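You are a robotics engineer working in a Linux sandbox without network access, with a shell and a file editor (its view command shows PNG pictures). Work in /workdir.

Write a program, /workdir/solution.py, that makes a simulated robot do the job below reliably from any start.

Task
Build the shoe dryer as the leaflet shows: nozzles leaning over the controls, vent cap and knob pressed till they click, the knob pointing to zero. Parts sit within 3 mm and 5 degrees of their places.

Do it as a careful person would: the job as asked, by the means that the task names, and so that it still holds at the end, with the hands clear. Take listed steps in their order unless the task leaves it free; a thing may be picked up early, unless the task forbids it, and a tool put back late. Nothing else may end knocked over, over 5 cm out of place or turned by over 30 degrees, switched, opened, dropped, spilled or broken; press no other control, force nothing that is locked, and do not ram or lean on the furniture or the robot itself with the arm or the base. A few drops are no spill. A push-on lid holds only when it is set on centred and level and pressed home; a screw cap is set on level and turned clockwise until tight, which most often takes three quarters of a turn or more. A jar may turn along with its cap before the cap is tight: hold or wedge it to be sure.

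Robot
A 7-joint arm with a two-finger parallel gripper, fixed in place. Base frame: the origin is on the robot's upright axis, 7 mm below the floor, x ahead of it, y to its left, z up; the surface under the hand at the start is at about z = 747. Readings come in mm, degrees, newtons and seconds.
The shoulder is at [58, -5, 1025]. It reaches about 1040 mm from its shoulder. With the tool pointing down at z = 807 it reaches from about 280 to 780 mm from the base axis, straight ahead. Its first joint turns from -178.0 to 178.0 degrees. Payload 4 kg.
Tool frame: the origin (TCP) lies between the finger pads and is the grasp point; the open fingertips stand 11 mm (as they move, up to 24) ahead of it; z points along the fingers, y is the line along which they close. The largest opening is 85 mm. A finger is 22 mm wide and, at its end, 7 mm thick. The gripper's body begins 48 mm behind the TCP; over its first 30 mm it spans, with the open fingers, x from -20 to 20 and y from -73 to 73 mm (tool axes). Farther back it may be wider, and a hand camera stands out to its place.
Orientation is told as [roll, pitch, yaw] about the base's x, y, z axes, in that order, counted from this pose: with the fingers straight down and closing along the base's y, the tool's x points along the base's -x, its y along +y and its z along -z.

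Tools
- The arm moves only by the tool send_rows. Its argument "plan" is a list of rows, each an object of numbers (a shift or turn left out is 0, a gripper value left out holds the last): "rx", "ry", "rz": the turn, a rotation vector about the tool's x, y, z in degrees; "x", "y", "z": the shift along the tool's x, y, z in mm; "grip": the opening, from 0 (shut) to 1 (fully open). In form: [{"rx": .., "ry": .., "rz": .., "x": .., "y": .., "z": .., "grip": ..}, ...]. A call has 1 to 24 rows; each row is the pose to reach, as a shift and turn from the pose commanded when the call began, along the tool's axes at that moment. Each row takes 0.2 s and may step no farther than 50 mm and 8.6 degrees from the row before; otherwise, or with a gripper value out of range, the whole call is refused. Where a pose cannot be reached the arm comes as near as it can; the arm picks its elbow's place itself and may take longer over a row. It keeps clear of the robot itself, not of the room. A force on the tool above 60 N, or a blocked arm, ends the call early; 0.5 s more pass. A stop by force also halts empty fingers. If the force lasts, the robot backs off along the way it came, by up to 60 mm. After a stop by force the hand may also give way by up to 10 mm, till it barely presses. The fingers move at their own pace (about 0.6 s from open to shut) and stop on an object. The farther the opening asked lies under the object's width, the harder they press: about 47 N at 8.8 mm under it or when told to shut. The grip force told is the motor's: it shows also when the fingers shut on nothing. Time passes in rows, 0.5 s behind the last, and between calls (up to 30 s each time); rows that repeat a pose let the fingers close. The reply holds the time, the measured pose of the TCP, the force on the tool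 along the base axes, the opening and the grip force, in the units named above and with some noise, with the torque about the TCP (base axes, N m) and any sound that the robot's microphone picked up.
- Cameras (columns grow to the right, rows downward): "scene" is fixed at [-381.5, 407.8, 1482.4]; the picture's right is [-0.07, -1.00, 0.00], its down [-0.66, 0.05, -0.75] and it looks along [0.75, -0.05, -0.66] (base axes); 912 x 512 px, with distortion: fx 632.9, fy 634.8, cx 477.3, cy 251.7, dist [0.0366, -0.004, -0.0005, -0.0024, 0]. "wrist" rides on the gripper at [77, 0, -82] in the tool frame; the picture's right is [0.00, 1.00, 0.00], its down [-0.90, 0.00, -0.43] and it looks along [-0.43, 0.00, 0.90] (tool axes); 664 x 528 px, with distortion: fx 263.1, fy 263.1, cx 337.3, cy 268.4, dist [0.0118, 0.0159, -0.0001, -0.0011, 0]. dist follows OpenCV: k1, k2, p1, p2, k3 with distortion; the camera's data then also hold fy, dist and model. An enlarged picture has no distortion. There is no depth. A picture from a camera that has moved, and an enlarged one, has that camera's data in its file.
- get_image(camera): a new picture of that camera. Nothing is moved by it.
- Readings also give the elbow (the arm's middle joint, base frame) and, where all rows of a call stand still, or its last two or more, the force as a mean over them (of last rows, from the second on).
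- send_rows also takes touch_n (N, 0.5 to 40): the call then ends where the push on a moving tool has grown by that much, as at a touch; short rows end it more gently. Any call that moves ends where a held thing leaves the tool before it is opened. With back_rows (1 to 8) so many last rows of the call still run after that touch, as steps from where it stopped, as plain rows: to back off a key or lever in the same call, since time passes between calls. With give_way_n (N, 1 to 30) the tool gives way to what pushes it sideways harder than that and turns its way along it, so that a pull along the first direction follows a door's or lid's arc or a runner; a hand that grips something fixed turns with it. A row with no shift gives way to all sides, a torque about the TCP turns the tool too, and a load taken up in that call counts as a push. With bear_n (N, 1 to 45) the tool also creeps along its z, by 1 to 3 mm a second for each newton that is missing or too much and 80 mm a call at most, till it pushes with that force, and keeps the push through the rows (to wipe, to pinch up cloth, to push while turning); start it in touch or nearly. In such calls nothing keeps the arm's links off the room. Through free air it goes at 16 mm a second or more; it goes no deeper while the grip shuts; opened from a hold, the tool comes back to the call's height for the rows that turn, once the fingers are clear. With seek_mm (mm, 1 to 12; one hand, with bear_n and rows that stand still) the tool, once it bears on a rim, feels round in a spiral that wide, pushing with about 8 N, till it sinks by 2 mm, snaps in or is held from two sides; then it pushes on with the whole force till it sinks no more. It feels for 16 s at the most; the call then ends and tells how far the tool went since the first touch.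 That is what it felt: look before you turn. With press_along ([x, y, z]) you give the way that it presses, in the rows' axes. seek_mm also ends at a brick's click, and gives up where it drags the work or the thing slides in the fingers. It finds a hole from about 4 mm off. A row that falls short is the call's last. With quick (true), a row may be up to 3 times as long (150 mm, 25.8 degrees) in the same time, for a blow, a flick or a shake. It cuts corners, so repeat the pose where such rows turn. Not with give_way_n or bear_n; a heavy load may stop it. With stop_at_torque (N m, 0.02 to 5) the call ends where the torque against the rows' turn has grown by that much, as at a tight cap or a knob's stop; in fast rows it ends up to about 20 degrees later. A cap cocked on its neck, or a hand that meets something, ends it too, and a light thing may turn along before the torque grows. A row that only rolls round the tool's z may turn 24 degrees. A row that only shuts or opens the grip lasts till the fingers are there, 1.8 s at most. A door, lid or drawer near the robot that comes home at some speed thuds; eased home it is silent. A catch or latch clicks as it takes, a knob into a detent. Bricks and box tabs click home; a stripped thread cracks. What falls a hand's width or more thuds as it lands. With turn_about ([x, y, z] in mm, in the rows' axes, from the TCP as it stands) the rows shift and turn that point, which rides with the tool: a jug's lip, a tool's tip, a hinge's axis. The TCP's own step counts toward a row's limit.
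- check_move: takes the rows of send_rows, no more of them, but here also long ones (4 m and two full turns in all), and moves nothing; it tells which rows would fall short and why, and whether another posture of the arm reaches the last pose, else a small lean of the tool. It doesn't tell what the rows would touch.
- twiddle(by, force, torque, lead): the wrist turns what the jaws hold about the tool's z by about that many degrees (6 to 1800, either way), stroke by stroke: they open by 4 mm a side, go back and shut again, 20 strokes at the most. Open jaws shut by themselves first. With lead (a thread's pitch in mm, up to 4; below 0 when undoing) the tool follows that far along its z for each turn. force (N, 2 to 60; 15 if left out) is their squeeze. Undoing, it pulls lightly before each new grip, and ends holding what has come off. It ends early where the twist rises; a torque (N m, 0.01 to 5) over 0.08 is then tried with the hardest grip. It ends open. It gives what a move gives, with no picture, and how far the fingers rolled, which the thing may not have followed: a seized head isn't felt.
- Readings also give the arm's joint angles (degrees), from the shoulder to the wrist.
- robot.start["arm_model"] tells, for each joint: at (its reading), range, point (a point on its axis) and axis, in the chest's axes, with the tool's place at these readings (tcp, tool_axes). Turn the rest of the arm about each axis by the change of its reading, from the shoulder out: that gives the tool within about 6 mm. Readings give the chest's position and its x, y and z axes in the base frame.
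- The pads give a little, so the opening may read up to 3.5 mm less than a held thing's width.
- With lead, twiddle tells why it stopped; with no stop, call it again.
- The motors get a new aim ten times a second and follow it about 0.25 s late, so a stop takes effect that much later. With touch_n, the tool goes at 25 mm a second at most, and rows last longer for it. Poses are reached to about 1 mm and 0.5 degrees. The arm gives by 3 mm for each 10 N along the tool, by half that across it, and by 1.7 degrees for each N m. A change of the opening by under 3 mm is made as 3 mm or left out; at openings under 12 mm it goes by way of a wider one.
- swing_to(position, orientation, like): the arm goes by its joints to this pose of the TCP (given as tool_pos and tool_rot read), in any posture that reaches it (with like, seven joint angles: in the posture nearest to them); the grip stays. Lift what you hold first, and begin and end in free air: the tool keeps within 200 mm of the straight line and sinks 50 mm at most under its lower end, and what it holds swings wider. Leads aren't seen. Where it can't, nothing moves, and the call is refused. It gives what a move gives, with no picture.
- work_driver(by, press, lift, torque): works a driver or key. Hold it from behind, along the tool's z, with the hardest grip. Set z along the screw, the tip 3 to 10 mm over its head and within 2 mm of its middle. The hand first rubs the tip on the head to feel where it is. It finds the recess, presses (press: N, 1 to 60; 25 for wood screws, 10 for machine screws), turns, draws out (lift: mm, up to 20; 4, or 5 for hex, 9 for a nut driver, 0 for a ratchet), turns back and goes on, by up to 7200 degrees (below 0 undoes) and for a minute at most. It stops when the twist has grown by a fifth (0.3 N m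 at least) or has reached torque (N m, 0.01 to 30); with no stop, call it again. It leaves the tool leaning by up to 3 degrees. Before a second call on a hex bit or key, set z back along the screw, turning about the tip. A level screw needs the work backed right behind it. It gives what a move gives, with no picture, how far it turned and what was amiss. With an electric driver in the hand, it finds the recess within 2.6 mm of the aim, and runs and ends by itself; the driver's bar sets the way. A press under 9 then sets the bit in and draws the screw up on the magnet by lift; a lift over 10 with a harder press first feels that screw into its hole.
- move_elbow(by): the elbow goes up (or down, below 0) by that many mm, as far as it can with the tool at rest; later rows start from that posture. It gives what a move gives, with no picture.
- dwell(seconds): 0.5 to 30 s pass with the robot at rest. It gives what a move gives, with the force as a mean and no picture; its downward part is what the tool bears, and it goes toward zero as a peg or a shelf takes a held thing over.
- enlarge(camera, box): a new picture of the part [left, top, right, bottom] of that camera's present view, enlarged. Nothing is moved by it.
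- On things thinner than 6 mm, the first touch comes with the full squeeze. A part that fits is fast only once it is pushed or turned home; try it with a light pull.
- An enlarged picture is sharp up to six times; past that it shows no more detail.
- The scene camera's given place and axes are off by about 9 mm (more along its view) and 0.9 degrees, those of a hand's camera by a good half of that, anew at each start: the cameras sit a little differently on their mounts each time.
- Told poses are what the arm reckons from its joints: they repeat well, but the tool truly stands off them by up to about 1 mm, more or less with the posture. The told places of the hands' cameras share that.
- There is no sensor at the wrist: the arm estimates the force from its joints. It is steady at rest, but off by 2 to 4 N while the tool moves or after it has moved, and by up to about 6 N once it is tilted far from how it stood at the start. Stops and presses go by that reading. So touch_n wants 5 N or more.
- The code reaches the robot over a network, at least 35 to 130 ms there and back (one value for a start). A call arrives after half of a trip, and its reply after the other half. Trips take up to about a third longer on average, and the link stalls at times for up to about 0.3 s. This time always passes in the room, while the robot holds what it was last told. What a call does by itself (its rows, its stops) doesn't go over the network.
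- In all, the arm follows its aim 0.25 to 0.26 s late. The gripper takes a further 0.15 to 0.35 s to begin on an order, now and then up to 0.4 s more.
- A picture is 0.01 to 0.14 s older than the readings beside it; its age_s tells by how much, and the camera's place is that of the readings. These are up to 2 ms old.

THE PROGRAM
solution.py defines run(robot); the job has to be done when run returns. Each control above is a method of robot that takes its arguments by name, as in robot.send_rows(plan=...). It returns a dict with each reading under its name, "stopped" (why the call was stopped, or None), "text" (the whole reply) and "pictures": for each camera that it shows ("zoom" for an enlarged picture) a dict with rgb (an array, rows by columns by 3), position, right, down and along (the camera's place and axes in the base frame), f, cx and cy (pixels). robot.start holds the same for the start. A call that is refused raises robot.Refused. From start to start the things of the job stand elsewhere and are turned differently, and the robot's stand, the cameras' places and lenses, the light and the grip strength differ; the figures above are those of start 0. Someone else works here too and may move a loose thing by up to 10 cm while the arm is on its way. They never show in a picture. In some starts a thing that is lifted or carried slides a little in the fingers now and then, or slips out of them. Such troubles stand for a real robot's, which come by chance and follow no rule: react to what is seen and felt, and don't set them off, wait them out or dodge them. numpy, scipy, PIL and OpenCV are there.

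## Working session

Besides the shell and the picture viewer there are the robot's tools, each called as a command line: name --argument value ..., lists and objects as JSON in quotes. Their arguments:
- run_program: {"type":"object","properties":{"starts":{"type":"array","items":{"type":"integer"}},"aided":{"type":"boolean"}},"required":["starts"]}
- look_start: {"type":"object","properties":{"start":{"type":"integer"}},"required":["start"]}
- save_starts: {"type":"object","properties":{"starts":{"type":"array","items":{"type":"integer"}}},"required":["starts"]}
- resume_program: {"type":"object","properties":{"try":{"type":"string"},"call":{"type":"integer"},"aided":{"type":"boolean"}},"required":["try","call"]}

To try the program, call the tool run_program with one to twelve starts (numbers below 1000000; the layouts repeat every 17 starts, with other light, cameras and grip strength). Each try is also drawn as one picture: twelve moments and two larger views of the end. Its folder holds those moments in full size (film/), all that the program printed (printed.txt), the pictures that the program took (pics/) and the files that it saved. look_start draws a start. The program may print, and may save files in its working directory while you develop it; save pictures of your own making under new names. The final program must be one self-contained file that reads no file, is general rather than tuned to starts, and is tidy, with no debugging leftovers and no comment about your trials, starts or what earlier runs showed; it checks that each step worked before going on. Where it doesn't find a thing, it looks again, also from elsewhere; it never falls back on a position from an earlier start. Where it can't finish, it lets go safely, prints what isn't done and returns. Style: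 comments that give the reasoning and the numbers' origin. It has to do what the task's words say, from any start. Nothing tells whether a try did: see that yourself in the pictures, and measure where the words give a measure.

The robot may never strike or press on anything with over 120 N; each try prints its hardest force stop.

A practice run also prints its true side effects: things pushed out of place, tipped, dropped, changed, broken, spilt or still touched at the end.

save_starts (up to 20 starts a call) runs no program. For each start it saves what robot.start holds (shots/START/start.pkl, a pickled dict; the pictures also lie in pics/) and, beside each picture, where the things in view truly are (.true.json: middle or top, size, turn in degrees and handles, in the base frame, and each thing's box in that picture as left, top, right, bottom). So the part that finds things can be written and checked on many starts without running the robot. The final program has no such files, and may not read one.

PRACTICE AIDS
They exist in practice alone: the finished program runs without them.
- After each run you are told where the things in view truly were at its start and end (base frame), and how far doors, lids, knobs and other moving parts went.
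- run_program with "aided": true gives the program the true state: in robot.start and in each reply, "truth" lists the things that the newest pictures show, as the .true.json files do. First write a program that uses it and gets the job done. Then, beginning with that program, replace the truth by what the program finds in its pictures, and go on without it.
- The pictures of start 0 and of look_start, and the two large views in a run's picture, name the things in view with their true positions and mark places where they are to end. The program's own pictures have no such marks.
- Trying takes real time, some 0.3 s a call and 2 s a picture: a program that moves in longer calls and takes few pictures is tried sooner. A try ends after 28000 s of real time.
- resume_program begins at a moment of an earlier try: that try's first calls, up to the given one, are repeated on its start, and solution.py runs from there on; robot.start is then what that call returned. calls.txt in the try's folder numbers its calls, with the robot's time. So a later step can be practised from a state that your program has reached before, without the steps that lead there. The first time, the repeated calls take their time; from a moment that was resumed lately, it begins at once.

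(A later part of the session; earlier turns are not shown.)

```bash
cd /workdir && ls && wc -l src/*.py dev/*.py && cat build.sh && cat src/a_geometry.py src/b_things.py src/c_hand.py
```

```text
build.sh
dev
mont.py
pics
runs
shots
solution.py
src
start0
   199 src/a_geometry.py
   135 src/b_things.py
    80 src/c_hand.py
   244 src/d_sight.py
   113 src/e_scene.py
   202 src/f_arm.py
   107 src/g_plan.py
   272 src/h_look.py
   152 src/i_job.py
   144 dev/a_geometry_old.py
   109 dev/c_arm_old.py
     8 dev/calls.py
    16 dev/col.py
    29 dev/drops.py
     6 dev/ed.py
    18 dev/fitbase.py
     8 dev/fitbase2.py
    93 dev/fitcore.py
    18 dev/fitnoz.py
    23 dev/fitparts.py
    54 dev/hook.py
     5 dev/joints.py
    74 dev/lib0.py
    38 dev/mod.py
    10 dev/ov.py
    11 dev/rep.py
    23 dev/replay.py
    12 dev/t1.py
    16 dev/t2.py
    23 dev/t3.py
    16 dev/t4.py
    17 dev/t5.py
     9 dev/t6.py
    14 dev/t7.py
    12 dev/tr.py
  2310 total
#!/bin/bash
cd /workdir; cat src/*.py > solution.py; [ "$1" = final ] || cat dev/hook.py $1 >> solution.py; python -c "import solution" && wc -l solution.py
import itertools
from functools import cached_property, lru_cache

import cv2
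import numpy as np
from scipy.spatial import ConvexHull, cKDTree
from scipy.spatial.transform import Rotation

# ---------------------------------------------------------------------------
# Poses: 4 x 4 matrices, lengths in mm, angles in degrees
# ---------------------------------------------------------------------------

UP = np.array([0.0, 0.0, 1.0])
inv = np.linalg.inv
norm = np.linalg.norm


def shift(x=0.0, y=0.0, z=0.0):
    pose = np.eye(4)
    pose[:3, 3] = x, y, z
    return pose


def turn(x=0.0, y=0.0, z=0.0):
    """The pose of a rotation vector."""
    pose = np.eye(4)
    pose[:3, :3] = cv2.Rodrigues(np.radians(np.array([x, y, z], float)))[0]
    return pose


def turn_vector(pose):
    return Rotation.from_matrix(pose[:3, :3]).as_rotvec(degrees=True)


def turn_between(a, b):
    return np.degrees(np.arccos(np.clip((np.sum(a[:3, :3] * b[:3, :3]) - 1) / 2, -1, 1)))


def angle_between(u, v):
    return np.degrees(np.arccos(np.clip(np.dot(u, v) / norm(u) / norm(v), -1, 1)))


def turn_onto(u, v):
    """The smallest turn that takes direction u to direction v."""
    axis = np.cross(u, v)
    if norm(axis) < 1e-9:
        axis = np.cross(u, np.eye(3)[np.argmin(np.abs(u))])
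    return turn(*(axis / norm(axis) * angle_between(u, v)))


def apply(pose, points):
    return np.asarray(points, float) @ pose[:3, :3].T + pose[:3, 3]


def about(point, motion):
    """The motion, with its turn made about the point."""
    return shift(*point) @ motion @ shift(*-np.asarray(point))


def wrap(angle):
    return (angle + 180.0) % 360.0 - 180.0


def heading(vector):
    return np.degrees(np.arctan2(vector[1], vector[0]))


def lattice(xs, ys, zs):
    return np.stack(np.meshgrid(xs, ys, zs, indexing="ij"), axis=-1).reshape(-1, 3).astype(float)


# ---------------------------------------------------------------------------
# Shapes: triangle meshes, used both for seeing and for keeping clear
# ---------------------------------------------------------------------------

def oblong(length, width, radius, z, x=0.0, y=0.0, steps=3):
    """A level rectangle with rounded corners, anticlockwise."""
    points = []
    for k, (sx, sy) in enumerate([(1, 1), (-1, 1), (-1, -1), (1, -1)]):
        for a in np.radians(np.linspace(90 * k, 90 * k + 90, steps + 1)):
            points.append([x + sx * (length / 2 - radius) + radius * np.cos(a),
                           y + sy * (width / 2 - radius) + radius * np.sin(a), z])
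    return np.array(points)


def rectangle(length, width, z, x=0.0, y=0.0):
    return oblong(length, width, 0.0, z, x, y, steps=0)


def circle(diameter, z, x=0.0, y=0.0, steps=24):
    a = np.arange(steps) * 2 * np.pi / steps
    return np.c_[x + diameter / 2 * np.cos(a), y + diameter / 2 * np.sin(a), np.full(steps, z)]


def skin(rings, closed):
    n, count = len(rings[0]), len(rings)
    faces = []
    for k in range(count if closed else count - 1):
        low, high = k * n, (k + 1) % count * n
        for i in range(n):
            j = (i + 1) % n
            faces += [(low + i, low + j, high + j), (low + i, high + j, high + i)]
    return np.vstack(rings), faces


def solid(*rings):
    """A body through its cross sections, from the underside up the outside."""
    points, faces = skin(rings, closed=False)
    n = len(rings[0])
    last = len(points) - n
    for i in range(1, n - 1):
        faces += [(0, i + 1, i), (last, last + i, last + i + 1)]
    return points, faces


def tube(*rings):
    """A body with a through hole: up the outside, then down the inside."""
    return skin(rings, closed=True)


def block(length, width, low, high, x=0.0, y=0.0):
    return solid(rectangle(length, width, low, x, y), rectangle(length, width, high, x, y))


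def placed(pose, body):
    return apply(pose, body[0]), body[1]


def fillet(radius):
    """A quarter round from a wall to the top, as pairs of (inset, depth under the top)."""
    return [(radius * (1 - np.cos(a)), radius * (1 - np.sin(a))) for a in np.radians([0, 30, 60, 90])]


def cushion(length, width, low, high, radius):
    """The cross sections of a block with all edges rounded."""
    def ring(inset, z):
        return oblong(length - 2 * inset, width - 2 * inset, radius + 0.1 - inset, z)

    return ([ring(inset, low + depth) for inset, depth in fillet(radius)[::-1]]
            + [ring(inset, high - depth) for inset, depth in fillet(radius)])


def button(diameter, height, radius):
    """A cylinder with its top edge rounded."""
    return solid(circle(diameter, 0),
                 *[circle(diameter - 2 * inset, height - depth) for inset, depth in fillet(radius)])


class Shape:
    """Bodies, and closed lines (marks) that show on their faces."""

    def __init__(self, bodies, marks=()):
        points, faces = np.zeros((0, 3)), []
        for body_points, body_faces in bodies:
            faces += list(np.array(body_faces) + len(points))
            points = np.vstack([points, body_points])
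        self.faces = np.array(faces)
        a, b, c = points[self.faces].transpose(1, 0, 2)
        normals = np.cross(b - a, c - a)
        self.normals = normals / np.maximum(norm(normals, axis=1, keepdims=True), 1e-12)
        beside = {}
        for k, face in enumerate(self.faces):
            for i in range(3):
                beside.setdefault(tuple(sorted((face[i], face[i - 1]))), []).append(k)
        edges, sides = list(beside), list(beside.values())
        # Facets of a round wall meet at 30 degrees at most; a sharper fold shows as a line.
        creased = [self.normals[i] @ self.normals[j] < np.cos(np.radians(38)) for i, j in sides]
        for mark in marks:
            edges += [(len(points) + i, len(points) + (i + 1) % len(mark)) for i in range(len(mark))]
            sides += [(0, 0)] * len(mark)
            creased += [True] * len(mark)
            points = np.vstack([points, mark])
        self.points, self.edges = points, np.array(edges)
        self.sides, self.creased = np.array(sides), np.array(creased)
        self.marked = np.arange(len(edges)) >= len(beside)
        self.low, self.high = points.min(0), points.max(0)
        self.middle = (self.low + self.high) / 2
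        self.radius = norm(points - self.middle, axis=1).max()

    @cached_property
    def cloud(self):
        """Points all over the surface, one to a cube of 2 mm, in mixed order."""
        points = []
        for corners in self.points[self.faces]:
            lengths = norm(np.roll(corners, 1, axis=0) - np.roll(corners, -1, axis=0), axis=1)
            apex, b, c = corners[np.argsort(lengths)]
            across = np.linspace(b, c, int(lengths.min() / 2) + 2)
            points.append(np.linspace(apex, across, int(lengths.max() / 2) + 2).reshape(-1, 3))
        points = np.vstack(points)
        first = np.unique(np.round(points / 2) @ [1, 1e3, 1e6], return_index=True)[1]
        return np.random.default_rng(0).permutation(points[first])

    @cached_property
    def halo(self):
        """Points a little off the surface; farther off for big things, which are sought coarsely."""
        gap = 3 + self.radius / 12
        points = np.random.default_rng(0).uniform(self.low - 2 * gap, self.high + 2 * gap, (6000, 3))
        distance = cKDTree(self.cloud).query(points, distance_upper_bound=1.6 * gap)[0]
        return points[np.isfinite(distance) & (distance > 0.6 * gap)][:400]


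# ---------------------------------------------------------------------------
# The kit. Sizes were measured by fitting these shapes to enlarged pictures.
# A thing's origin is the middle of its foot.
# ---------------------------------------------------------------------------

def spigot(foot, top, x=0.0, y=0.0):
    """The cross sections of the chamfered hollow end that the base and the ducts share."""
    sections = [(36, 26, 6, foot), (36, 26, 6, top - 3), (32.5, 22.5, 6, top),
                (29, 19, 2, top), (29, 19, 2, foot)]
    return [oblong(*section, x, y) for section in sections]


class Kind:
    """A sort of thing.

    turns: in how many turns about its upright it is the same; flips: also upside down.
    pinches: pairs of faces that the pads may take, as (direction of closing, width,
    the faces' level span, their upright span).
    skews: by how many degrees the pads may also meet these faces aslant.
    """

    def __init__(self, name, colour, shape, turns=1, flips=False, pinches=(), skews=(), clicks=False):
        self.name, self.colour, self.shape = name, colour, shape
        self.turns, self.flips, self.clicks = turns, flips, clicks
        self.pinches, self.skews = pinches, skews
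        sides = [np.eye(4), about(shape.middle, turn(x=180))] if flips else [np.eye(4)]
        self.symmetries = [turn(z=360 * k / turns) @ side for k in range(turns) for side in sides]

    @cached_property
    def rests(self):
        """The poses in which it can lie on level ground, the upright one first."""
        hull = ConvexHull(self.shape.points)
        centre = self.shape.cloud.mean(0)
        downs = [-UP]
        for corners, plane in zip(hull.points[hull.simplices], hull.equations):
            # It stays on a facet if the plumb line from its centre goes through that.
            turning = np.cross(corners - centre, np.roll(corners, 1, axis=0) - centre) @ plane[:3]
            stable = turning.min() * turning.max() >= 0
            if stable and all(angle_between(same[:3, :3] @ plane[:3], down) > 20
                              for down in downs for same in self.symmetries):
                downs.append(plane[:3])
        poses = [turn_onto(down, -UP) for down in downs]
        return [shift(*-apply(pose, self.shape.middle)[:2], -apply(pose, self.shape.points)[:, 2].min())
                @ pose for pose in poses]


class Thing:
    def __init__(self, kind, pose):
        self.kind, self.shape, self.pose = kind, kind.shape, pose
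        self.fallen = False     # it may lie any way up

    @property
    def middle(self):
        return apply(self.pose, self.shape.middle)

    @property
    def points(self):
        return apply(self.pose, self.shape.points)


def across(length, width, radius, heights):
    return [(0, length, (radius - width / 2, width / 2 - radius), heights),
            (90, width, (radius - length / 2, length / 2 - radius), heights)]


def all_round(diameter, heights):
    return [(direction, diameter, (-3, 3), heights) for direction in range(0, 180, 30)]


DECK = 52.0                     # the base's top over the table
SPIGOTS = [(-70, 32), (70, 32)]
SLOT, WELL, SHAFT = (-78, -46), (0, -40), (80, -44)

BASE = Kind("dryer base", "pale", Shape(
    [solid(*cushion(250, 150, 2.5, DECK, 5)),
     solid(*[circle(d, z, *SHAFT, steps=12) for d, z in [(6, DECK), (6, 62.5), (4, 64)]]),
     *[tube(*spigot(DECK, 88, *at)) for at in SPIGOTS]],
    [rectangle(51.5, 9.5, DECK, *SLOT), circle(37, DECK, *WELL)]))
LEAFLET = Kind("leaflet", "printed", Shape([placed(shift(y=-70) @ turn(x=-28), block(420, 3, 0, 299))]))
HOLDER = Kind("filter holder", "wood", Shape(
    [block(70, 36, 0, 15.5)], [rectangle(52.5, 10, 15.5)]), turns=2)

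FILTER = Kind("air filter", "green", Shape(
    [solid(oblong(50, 8, 1, 0), oblong(50, 8, 1, 48))],
    [apply(turn(x=90), rectangle(40, 26, face, y=17)) for face in (-4.1, 4.1)]),
    turns=2, pinches=across(50, 8, 1, (26, 48)))
PUCK = Kind("cedar puck", "wood", Shape(
    [solid(circle(31, 0), circle(34, 1.5), circle(34, 20.5), circle(31, 22))]),
    turns=12, flips=True, pinches=all_round(34, (1.5, 20.5)))
CAP = Kind("vent cap", "dark", Shape([button(44, 16.5, 1.3)], [circle(36, 0)]),
           turns=12, pinches=all_round(44, (0, 15)), clicks=True)
KNOB = Kind("timer knob", "dark", Shape(
    [button(30, 18, 1.5)], [rectangle(2.6, 10.7, 18.7, y=8.25), circle(7.5, 0)]),
    turns=12, pinches=all_round(30, (0, 16.5)), clicks=True)
COLLAR = Kind("drip collar", "blue", Shape(
    [tube(oblong(52, 42, 6, 0), oblong(58, 48, 6, 4), oblong(58, 48, 6, 14),
          oblong(37.5, 27.5, 2, 14), oblong(37.5, 27.5, 2, 0))]),
    turns=2, pinches=across(58, 48, 6, (4, 14)))
DUCT = Kind("air duct", "dark", Shape(
    [tube(oblong(43.5, 33.5, 6, 0), oblong(43.5, 33.5, 6, 75), *spigot(75, 105),
          oblong(37.5, 27.5, 2, 0))]),
    turns=2, pinches=across(43.5, 33.5, 6, (45, 75)))
BRIDGE = Kind("duct bridge", "blue", Shape(
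    [solid(*cushion(197.5, 44, 0, 8, 1.5))],
    [rectangle(37.5, 27.5, z, x) for x in (-70, 70) for z in (0, 8)]),
    turns=2, flips=True, pinches=[(90, 44, (-45, 45), (1, 7))], skews=(-20, -10, 10, 20))
NOZZLE = Kind("nozzle", "orange", Shape(
    [solid(*[oblong(length, width, radius, z, y=y) for length, width, radius, z, y in [
        (43.5, 33.5, 6, 0, 0), (43.5, 33.5, 6, 25.5, 0), (46, 42, 11, 36.5, -3),
        (46, 48, 15.5, 50, -9), (38, 40, 15.5, 64, -17), (22, 22, 10.9, 72, -24)]])],
    [oblong(37.5, 27.5, 2, 0)]),
    pinches=[(0, 46, (-3, 15), (36.5, 50)), (90, 33.5, (-15, 15), (0, 25.5))], skews=(-15, 15))


class Seat:
    """A part's place on the base. At the height mouth its foot first meets what takes it."""

    def __init__(self, kind, at, height, mouth):
        self.kind, self.pose, self.depth = kind, shift(*at, height), mouth - height

    def poses(self, base):
        # The knob's body is round, but its pointer has to stand at the 0, along the base's y.
        ways = [np.eye(4)] if self.kind is KNOB else self.kind.symmetries
        return [base.pose @ self.pose @ way for way in ways]


# The leaflet's steps, in its order. Unturned, a nozzle leans over the controls.
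SEATS = [Seat(FILTER, SLOT, 22, DECK), Seat(PUCK, WELL, 40, DECK),
         Seat(CAP, WELL, DECK, 62), Seat(KNOB, SHAFT, DECK, 64),
         *[Seat(COLLAR, at, DECK, 88) for at in SPIGOTS],
         *[Seat(DUCT, at, 66, 88) for at in SPIGOTS],
         Seat(BRIDGE, (0, 32), 141, 171),
         *[Seat(NOZZLE, at, 149, 171) for at in SPIGOTS]]


# ---------------------------------------------------------------------------
# The hand, in the tool frame
# ---------------------------------------------------------------------------

OPENING = 85.0
CAMERA = shift(77, 0, -82) @ turn(y=-25.5) @ turn(z=90)


def fingertip(width):
    """How far the tips stand ahead of the TCP: they swing on links of 57.5 mm,
    from 11 mm when open to 24 mm when shut."""
    return np.sqrt(57.5 ** 2 - (width / 2 - 5.6) ** 2) - 33.0


def box(x, y, z):
    """A box from its three spans, as (pose of its middle, half sizes)."""
    spans = np.array([x, y, z], float)
    return shift(*spans.mean(1)), np.abs(spans[:, 1] - spans[:, 0]) / 2


def link(start, end, half_x, half_thick):
    """A box round a finger link whose pivots lie at these (y, z)."""
    (y0, z0), (y1, z1) = start, end
    pose = shift(0, (y0 + y1) / 2, (z0 + z1) / 2) @ turn(x=heading([y1 - y0, z1 - z0]))
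    return pose, np.array([half_x, np.hypot(y1 - y0, z1 - z0) / 2 + 6, half_thick])


def finger_boxes(width):
    """The pads and their linkages, measured in pictures of the hand."""
    tip, gap = fingertip(width), width / 2
    swing = np.arccos((gap - 5.6) / 57.5) - 0.99
    boxes = []
    for s in (1, -1):
        crank = (s * (30.6 + 31.7 * np.cos(swing)), -83.5 + 31.7 * np.sin(swing))
        inner, outer = (s * (gap + 7.6), tip - 44.5), (s * (gap + 25.6), tip - 51)
        boxes += [box((-11, 11), (s * gap, s * (gap + 7)), (tip - 37.5, tip)),
                  box((-8, 8), (s * (gap + 7), s * (gap + 13)), (tip - 38, tip - 3)),
                  link((s * 13.2, -77.5), inner, 19.5, 6),
                  link(inner, outer, 14, 9),
                  link(crank, outer, 14, 6)]
    return boxes


BODY_BOXES = [box((-20, 20), (-58, 58), (-92, -64)),                    # palm and cranks
              box((-36, 36), (-22, 22), (-92, -66)),                    # the palm's round middle
              box((-39, 39), (-42, 42), (-135, -88)),                   # motor housing
              box((-58, -30), (-18, 18), (-113, -73)),                  # plug box
              (CAMERA @ shift(z=-14), np.array([14.0, 14.0, 14.0])),    # camera
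              box((35, 75), (-7, 7), (-122, -95)),                      # its bracket
              box((35, 82), (-47, 47), (-165, -133)),                   # the wrist's sensor head
              box((-43, 43), (-43, 43), (-355, -135))]                  # wrist


def finger_triangles(width):
    """What the fingers hide from the camera, with 1.5 mm to spare."""
    triangles = []
    for pose, half in finger_boxes(width) + BODY_BOXES[:2]:
        x, y, z = half + 1.5
        points, faces = placed(pose, block(2 * x, 2 * y, -z, z))
        triangles.append(points[faces])
    return np.array(triangles)


def box_points(boxes, spacing):
    """Points all over the boxes' faces."""
    points = []
    for pose, half in boxes:
        grid = lattice(*[np.linspace(-h, h, int(2 * h / spacing) + 2) for h in half])
        points.append(apply(pose, grid[np.isclose(np.abs(grid), half).any(1)]))
    return np.vstack(points)


@lru_cache(maxsize=None)
def finger_points(width):
    return box_points(finger_boxes(width), 10)


BODY_POINTS = box_points(BODY_BOXES, 20)
```

```bash
cd /workdir && cat src/d_sight.py src/e_scene.py
```

```text
# ---------------------------------------------------------------------------
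# Seeing: colours tell roughly where a thing is, its edges tell exactly
# ---------------------------------------------------------------------------

# Hues and least and most strength of each colour, as read from pictures of the kit.
COLOURS = {"table": ((180, 258), 0.13, 0.5), "green": ((180, 268), 0.47, 9), "blue": ((90, 175), 0.25, 9),
           "wood": ((272, 350), 0.22, 0.85), "orange": ((272, 355), 0.55, 9)}


def chroma(rgb):
    """Log red and log blue over green. With the camera's soft highlights stretched
    again, these are much the same in shade and in sunlight."""
    rgb = np.asarray(rgb, np.float32)
    tone = np.log(rgb + 8) - 0.2 * np.log(1 - (rgb / 275) ** 3)
    return tone[..., [0, 2]] - tone[..., [1]]


class Eye:
    """What is learnt about a camera: how it sits on its mount, and how it shows grey."""

    def __init__(self, picture):
        self.error = np.eye(4)
        tints = chroma(picture["rgb"]).reshape(-1, 2)
        # The green table fills much of the first picture; its chroma lies 0.2 under grey's.
        self.grey = np.median(tints[(tints < [-0.06, -0.1]).all(1)], axis=0) + 0.2


class View:
    """One picture, with the camera's pose and the triangles of the fingers in it."""

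    def __init__(self, picture, eye, fingers=np.zeros((0, 12, 3, 3))):
        self.eye, self.fingers = eye, fingers
        self.told = shift(*picture["position"])
        axes = np.c_[picture["right"], picture["down"], picture["along"]]
        self.told[:3, :3] = Rotation.from_matrix(axes).as_matrix()
        self.focus = np.array([picture["f"], picture.get("fy", picture["f"])])
        self.centre = np.array([picture["cx"], picture["cy"]])
        self.rgb = np.asarray(picture["rgb"], np.uint8)
        self.size = np.array(self.rgb.shape[1::-1])
        self.frame = np.pad(np.ones(self.size[::-1] - 12, np.uint8), 6)
        if "dist" in picture:
            lens = np.vstack([np.c_[np.diag(self.focus), self.centre], UP])
            self.rgb, self.frame = (cv2.undistort(image, lens, np.array(picture["dist"], float))
                                    for image in (self.rgb, self.frame))

    @property
    def pose(self):
        return self.told @ self.eye.error

    @cached_property
    def tone(self):
        """Log brightness, so that an edge is as strong in shade as in light."""
        return cv2.GaussianBlur(np.log(self.rgb.astype(np.float32) + 20), (0, 0), 0.8)

    @cached_property
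    def grain(self):
        return np.median(norm(self.tone[::4, 2:] - self.tone[::4, :-2], axis=2))

    @cached_property
    def colours(self):
        """A mask for each colour."""
        rgb = cv2.GaussianBlur(self.rgb, (0, 0), 0.8)
        red, blue = np.moveaxis(chroma(rgb) - self.eye.grey, -1, 0)
        hue, strength, light = heading([red, blue]) % 360, np.hypot(red, blue), rgb[..., 1]
        masks = {name: (hue > hues[0]) & (hue < hues[1]) & (strength > least) & (strength < most)
                 for name, (hues, least, most) in COLOURS.items()}
        grey = (strength < 0.28) & ~masks["table"]
        # The exposure adapts, so pale and dark are told against the table. Dark walls mirror its green.
        level = np.median(light[masks["table"]] if masks["table"].any() else light)
        masks["dark"] = (grey & (light < 1.15 * level)) | (masks["table"] & (light < 0.4 * level))
        masks["pale"] = (grey & (light > 0.7 * level)) | (rgb.min(axis=2) > 225)
        masks["printed"] = ~masks["table"]
        return masks

    def local(self, points):
        return apply(inv(self.pose), points)

    def pixels(self, local):
        return local[..., :2] / np.maximum(local[..., 2:], 1.0) * self.focus + self.centre

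    def cover(self, bodies):
        """The pixels within the convex outlines of the bodies, each given by its points."""
        mask = np.zeros_like(self.frame)
        for points in bodies:
            local = self.local(points)
            corners = self.pixels(local[local[..., 2] > 5]).astype(np.int32)
            if len(corners) > 2:
                cv2.fillConvexPoly(mask, cv2.convexHull(corners), 1)
        return cv2.dilate(mask, np.ones((3, 3))) > 0

    def votes(self, colour, bodies=()):
        """Per pixel: 1 for the colour, -1 for another, 0 where a finger or one of the bodies shows."""
        return np.where(self.colours[colour], 1, -1) * self.frame * ~self.cover([*self.fingers, *bodies])

    def read(self, image, local):
        columns, rows = np.moveaxis(np.clip(self.pixels(local) + 0.5, 0, self.size - 1).astype(int), -1, 0)
        return image[rows, columns]


def hidden(points, triangles):
    """Which points lie over 1 mm behind one of the triangles, seen from the origin."""
    volume = np.einsum("ij,ij->i", triangles[:, 0], np.cross(triangles[:, 1], triangles[:, 2]))
    triangles, volume = triangles[volume < -1e-6], volume[volume < -1e-6, None]
    a, b, c = (points @ (np.cross(triangles[:, i - 2], triangles[:, i - 1]) / volume).T for i in range(3))
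    return ((a > 0) & (b > 0) & (c > 0) & (a + b + c > 1 + 1 / norm(points, axis=1)[:, None])).any(1)


def likeness(thing, views, votes, shifts):
    """For each shift of the thing: how well its colour fills its outline and ends there
    (1 at best), and in how many views that could be judged."""
    total, seen = np.zeros(len(shifts)), np.zeros(len(shifts))
    for view, vote in zip(views, votes):
        pose = inv(view.pose) @ thing.pose
        moves = (shifts @ view.pose[:3, :3])[:, None]
        within = view.read(vote, apply(pose, thing.shape.cloud[:70]) + moves)
        if not within.any():
            continue
        halo = apply(pose, thing.shape.halo)
        halo = halo[~hidden(10 * halo, apply(pose, thing.shape.points)[thing.shape.faces])][:70]
        beside = view.read(vote, halo + moves)
        shown = np.abs(within).mean(1)
        total += (within > 0).mean(1) - shown * ((beside > 0) + 0.3 * (beside == 0)).mean(1)
        seen += shown
    return total / (seen + 0.3), seen


def edge_points(thing, view, others):
    """Points, 5 pixels apart, on the edges of the thing that the view should show,
    in the camera's frame, and the directions across these edges in the picture."""
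    shape, pose = thing.shape, inv(view.pose) @ thing.pose
    corners = apply(pose, shape.points)
    facing = np.einsum("ij,ij->i", shape.normals @ pose[:3, :3].T, corners[shape.faces[:, 0]]) < 0
    one, other = facing[shape.sides].T
    ends = corners[shape.edges[(one != other) | (shape.creased & one) | shape.marked]]
    ends = ends[ends[..., 2].min(1) > 20]
    along = view.pixels(ends[:, 1]) - view.pixels(ends[:, 0])
    lengths = norm(along, axis=1) + 1e-9
    marks = np.arange(2.5, lengths.sum(), 5.0)
    k = np.searchsorted(np.cumsum(lengths), marks)
    share = ((np.cumsum(lengths)[k] - marks) / lengths[k])[:, None]
    points = ends[k, 0] * share + ends[k, 1] * (1 - share)
    normals = along[k, ::-1] * [1, -1] / lengths[k, None]
    keep = view.read(view.frame, points) > 0
    middle = apply(pose, shape.middle)
    for triangles in [view.fingers.reshape(-1, 3, 3)] + [t.points[t.shape.faces] for t in others if t is thing
                                       or overlap(middle, shape.radius, view.local(t.middle), t.shape.radius)]:
        keep[keep] = ~hidden(points[keep], view.local(triangles))
    return points[keep], normals[keep]


def overlap(middle, radius, other_middle, other_radius):
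    """Whether two balls may cover each other, seen from the origin."""
    spread = np.arcsin(np.minimum([radius / norm(middle), other_radius / norm(other_middle)], 1)).sum()
    return angle_between(middle, other_middle) < np.degrees(spread)


def nearest_edges(view, points, normals, reach):
    """How far (mm) along its normal each point finds an edge, and how clear that is (0 to 1)."""
    scale = view.focus[0] / points[:, 2]
    reach = np.maximum(reach * scale, 2.5)[:, None]
    steps = np.arange(-int(reach.max()) - 3, int(reach.max()) + 4)
    lines = view.pixels(points)[:, None] + normals[:, None] * steps[:, None]
    sideways = (normals[:, ::-1] * [1, -1])[:, None]
    profile = np.mean([cv2.remap(view.tone, (lines + k * sideways).astype(np.float32), None,
                                 cv2.INTER_LINEAR, borderMode=cv2.BORDER_REPLICATE)
                       for k in (-1.7, 0, 1.7)], axis=0)
    slope = norm(profile[:, 2:] - profile[:, :-2], axis=2)
    before, here, after = slope[:, :-2], slope[:, 1:-1], slope[:, 2:]
    peak = (here > before) & (here >= after) & (here > max(0.04, 2 * view.grain))
    offset = steps[2:-2] + peak * 0.5 * (before - after) / np.minimum(before - 2 * here + after, -1e-9)
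    clear = (peak & (np.abs(offset) < reach)) * np.sqrt(np.minimum(here / 0.3, 1))
    best = np.arange(len(points)), np.argmax(clear * np.exp(-2 * (offset / reach) ** 2), axis=1)
    return offset[best] / scale, clear[best]


# How far a first guess may be off: shifts along, then turns about, three axes.
LEVEL = (20, 20, 10, 0.05, 0.05, 20)        # stands level at some height
STANDING = (20, 20, 0.3, 0.05, 0.05, 20)    # stands on the table
FREE = (20, 20, 20, 20, 20, 20)
MOUNT = (6, 6, 10, 0.6, 0.6, 0.6)            # a camera on its mount, as specified


def fit(group, views, others, slack, reach, axes=np.eye(3), calibrate=False):
    """Moves the things of the group as one, till their edges lie on those in the views.

    Edges are first sought within reach (mm), then ever nearer. With calibrate, the
    camera's seat on its mount is fitted too. Returns how many edge points found an
    edge where it should be, and how many were looked for.
    """
    eye, moved = views[0].eye, np.zeros(12)
    stiffness = np.diag(np.r_[slack, np.multiply(MOUNT, 1 if calibrate else 1e-6)] ** -2.0)
    while True:
        middle, found = group[0].middle, []
        for view, thing in itertools.product(views, group):
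            points, normals = edge_points(thing, view, [*group, *others])
            if len(points):
                # A point's shift along this direction is what moves it across its edge.
                across_edge = np.c_[normals, -np.sum(normals * points[:, :2], axis=1) / points[:, 2]]
                to_axes = view.pose[:3, :3].T @ axes
                lever = np.radians(np.cross(points - view.local(middle), across_edge))
                effect = np.c_[across_edge @ to_axes, lever @ to_axes,
                               -across_edge, -np.radians(np.cross(points, across_edge))]
                pixel = np.maximum(points[:, 2] / view.focus[0], 0.5)
                found.append((effect, *nearest_edges(view, points, normals, reach), pixel))
        if not found:
            return 0, 1
        effect, offset, clear, pixel = map(np.concatenate, zip(*found))
        step = np.zeros(12)
        for _ in range(6):
            miss = (offset - effect @ step) / np.maximum(reach / 4, pixel / 2)
            weighted = effect.T * (clear / (1 + miss ** 2) * (0.5 / pixel) ** 2)
            step = np.linalg.solve(weighted @ effect + stiffness, weighted @ offset - stiffness @ moved)
        moved += step
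        for thing in group:
            thing.pose = about(middle, shift(*axes @ step[:3]) @ turn(*axes @ step[3:6])) @ thing.pose
        eye.error = eye.error @ shift(*step[6:9]) @ turn(*step[9:])
        if reach < 0.9:
            return np.sum((clear > 0) & (np.abs(offset - effect @ step) < pixel)), len(offset)
        reach *= 0.72


def guesses(kind, views, votes, feet, rests):
    """Likely poses with the foot at one of the feet, as (likeness, pose), the best first."""
    # Steps of yaw that move the thing's rim by about 8 mm, but no finer than 6 degrees.
    yaws = np.linspace(0, 360, 12 * int(np.clip(kind.shape.radius / 15, 2, 5)), endpoint=False)
    centre, tried, found = feet.mean(0), [], []
    for rest, yaw in itertools.product(rests, yaws):
        pose = turn(z=yaw) @ rest
        alike = np.reshape(tried, (-1, 9)) @ pose[:3, :3].ravel() > 1 + 2 * np.cos(np.radians(3))
        if not alike.any():
            tried += [(pose @ same)[:3, :3] for same in kind.symmetries]
            scores = likeness(Thing(kind, shift(*centre) @ pose), views, votes, feet - centre)[0]
            found.append((scores.max(), shift(*feet[scores.argmax()]) @ pose))
    return sorted(found, key=lambda guess: -guess[0])


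def best_fit(kind, poses, views, others, slack, reach, axes=np.eye(3)):
    """Fits each pose; returns the thing whose edges are borne out best, and their share."""
    things = [Thing(kind, pose) for pose in poses]
    met, sought = np.transpose([fit([thing], views, others, slack, reach, axes) for thing in things])
    best = np.argmax(met * (met / sought) ** 2)
    return things[best], met[best] / sought[best]


# ---------------------------------------------------------------------------
# The table and what is known to be on it
# ---------------------------------------------------------------------------

class Scene:
    def __init__(self):
        self.height = 740.0     # the table's top, to 15 mm, until the base has been measured
        self.sides = None       # the lines of the table's edges
        self.table = None       # points all over it
        self.things = []
        self.built = []         # of these, the base and the parts that sit on it
        self.props = np.zeros((0, 3))   # points on the wooden rest that the bridge comes on

    def find_table(self, views):
        span = np.arange(-1400, 1400, 20)
        cells = lattice(span, span, [self.height])
        green = np.any([view.read(view.votes("table"), view.local(cells)) > 0 for view in views], axis=0)
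        green = cv2.morphologyEx(green.reshape(len(span), -1).astype(np.uint8), cv2.MORPH_OPEN, np.ones((3, 3)))
        self.sides = ConvexHull(cells[green.ravel() > 0, :2]).equations
        self.table = cells[self.inset(cells) > -1]

    def inset(self, points):
        """How far inside the table's edges the points lie."""
        return -(points[..., :2] @ self.sides[:, :2].T + self.sides[:, 2]).max(-1)

    def others(self, *things):
        return [thing for thing in self.things if thing not in things]

    def over_base(self, points):
        if not self.built:
            return np.zeros(np.shape(points)[:-1], bool)
        return (np.abs(apply(inv(self.built[0].pose), points)) < BASE.shape.high)[..., :2].all(-1)

    def votes(self, views, colour, *sought):
        """The views' votes, with none for known things, or for the colour beyond the table.
        The filter stands in its holder, so that must not blind the search for it."""
        bodies = [apply(thing.pose, np.vstack([thing.shape.points, thing.shape.cloud[:1000]]))
                  for thing in self.others(*sought) if (thing.kind, colour) != (HOLDER, FILTER.colour)]
        bodies += [apply(base.pose, spigot(DECK, 88, *at)) for base in self.built[:1] for at in SPIGOTS]
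        return [np.minimum(view.votes(colour, bodies), view.cover([self.table])) for view in views]

    def find_props(self, views, middle):
        """The bridge hides much of its rest, so that is mapped as what shows of it: wood
        (nearly white in sunlight) at the rest's height of 12 mm."""
        span = np.arange(-160, 161, 2)
        cells = lattice(middle[0] + span, middle[1] + span, [self.height + 12])
        shown = np.array([view.read(np.maximum(wood, pale), view.local(cells)) for view, wood, pale
                          in zip(views, self.votes(views, "wood"), self.votes(views, "pale"))])
        wood = ((shown.min(0) >= 0) & (shown.max(0) > 0)).reshape(len(span), -1).astype(np.uint8)
        self.props = cells[cv2.morphologyEx(wood, cv2.MORPH_OPEN, np.ones((2, 2))).ravel() > 0]

    def search(self, kind, views, rests, *sought):
        """Likely poses of a thing of the kind, anywhere on the table or the base, the best first."""
        votes = self.votes(views, kind.colour, *sought)
        step = max(4, kind.shape.radius / 12)
        span = np.arange(-1100, 1100, step)
        feet = lattice(span, span, [self.height])
        if kind is not BASE:
            feet[self.over_base(feet), 2] += DECK
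        breadth = (kind.shape.high - kind.shape.low)[:2].min()
        on_table = self.inset(feet) > breadth / 2 - 40
        middles = feet[on_table] + kind.shape.middle[2] * UP
        shown = np.array([view.read(vote, view.local(middles)) for view, vote in zip(views, votes)])
        share = np.zeros(len(feet), np.float32)
        share[on_table] = (shown > 0).sum(0) / np.maximum((shown != 0).sum(0), 1)
        size = int(breadth / step) | 1
        count, patches = cv2.connectedComponents(
            (cv2.blur(share.reshape(len(span), -1), (size, size)) > 0.3).astype(np.uint8))
        found = [guess for patch in range(1, count)
                 for guess in guesses(kind, views, votes, feet[patches.ravel() == patch], rests)[:4]]
        return sorted(found, key=lambda guess: -guess[0])


class Relief:
    """The heights of the table and its things, on a grid. All counts as solid underneath,
    so a hand that is clear at a pose is also clear all the way up from it."""

    CELL, CELLS = 2.0, 1200

    def __init__(self, scene, *but):
        self.scene = scene
        top = np.full((self.CELLS, self.CELLS), scene.height, np.float32)
        points = np.vstack([scene.props] + [apply(t.pose, t.shape.cloud) for t in scene.others(*but)])
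        np.maximum.at(top, self.cells(points[:, 0], points[:, 1]), points[:, 2].astype(np.float32))
        # The fingers keep 4 mm from things, the rest of the hand 14 mm (and 8 mm over them).
        self.tight, self.wide = (
            cv2.dilate(top, cv2.getStructuringElement(cv2.MORPH_ELLIPSE, (size, size))) + over
            for size, over in [(5, 0), (15, 8)])

    def cells(self, x, y):
        return tuple(np.clip(v / self.CELL + self.CELLS / 2, 0, self.CELLS - 1).astype(np.int32) for v in (x, y))

    def gap(self, poses, points, heights):
        """For each pose, how far the points that ride with it stay over the heights."""
        poses = np.reshape(poses, (-1, 4, 4)).astype(np.float32)
        x, y, z = (poses[:, k, :3] @ points.T.astype(np.float32) + poses[:, k, 3:] for k in range(3))
        return (z - heights[self.cells(x, y)]).min(1)

    def clearance(self, poses, *widths):
        """How far the hand stays over everything, at each of these openings."""
        fingers = np.vstack([finger_points(round(min(width, OPENING))) for width in widths])
        return np.minimum(self.gap(poses, fingers, self.tight), self.gap(poses, BODY_POINTS, self.wide))

    def free_spot(self, near):
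        """A roomy spot on the table, at a distance where the hand can lean all ways."""
        room = cv2.distanceTransform((self.tight < self.scene.height + 1).astype(np.uint8), cv2.DIST_L2, 5)
        spots = self.scene.table
        room = np.minimum(self.CELL * room[self.cells(spots[:, 0], spots[:, 1])], self.scene.inset(spots))
        awkward = np.maximum(np.abs(norm((spots - SHOULDER)[:, :2], axis=1) - 560) - 40, 0)
        best = np.argmax(np.minimum(room, 150) - awkward - 0.05 * norm(spots - near, axis=1))
        return np.r_[spots[best, :2], self.scene.height]
```

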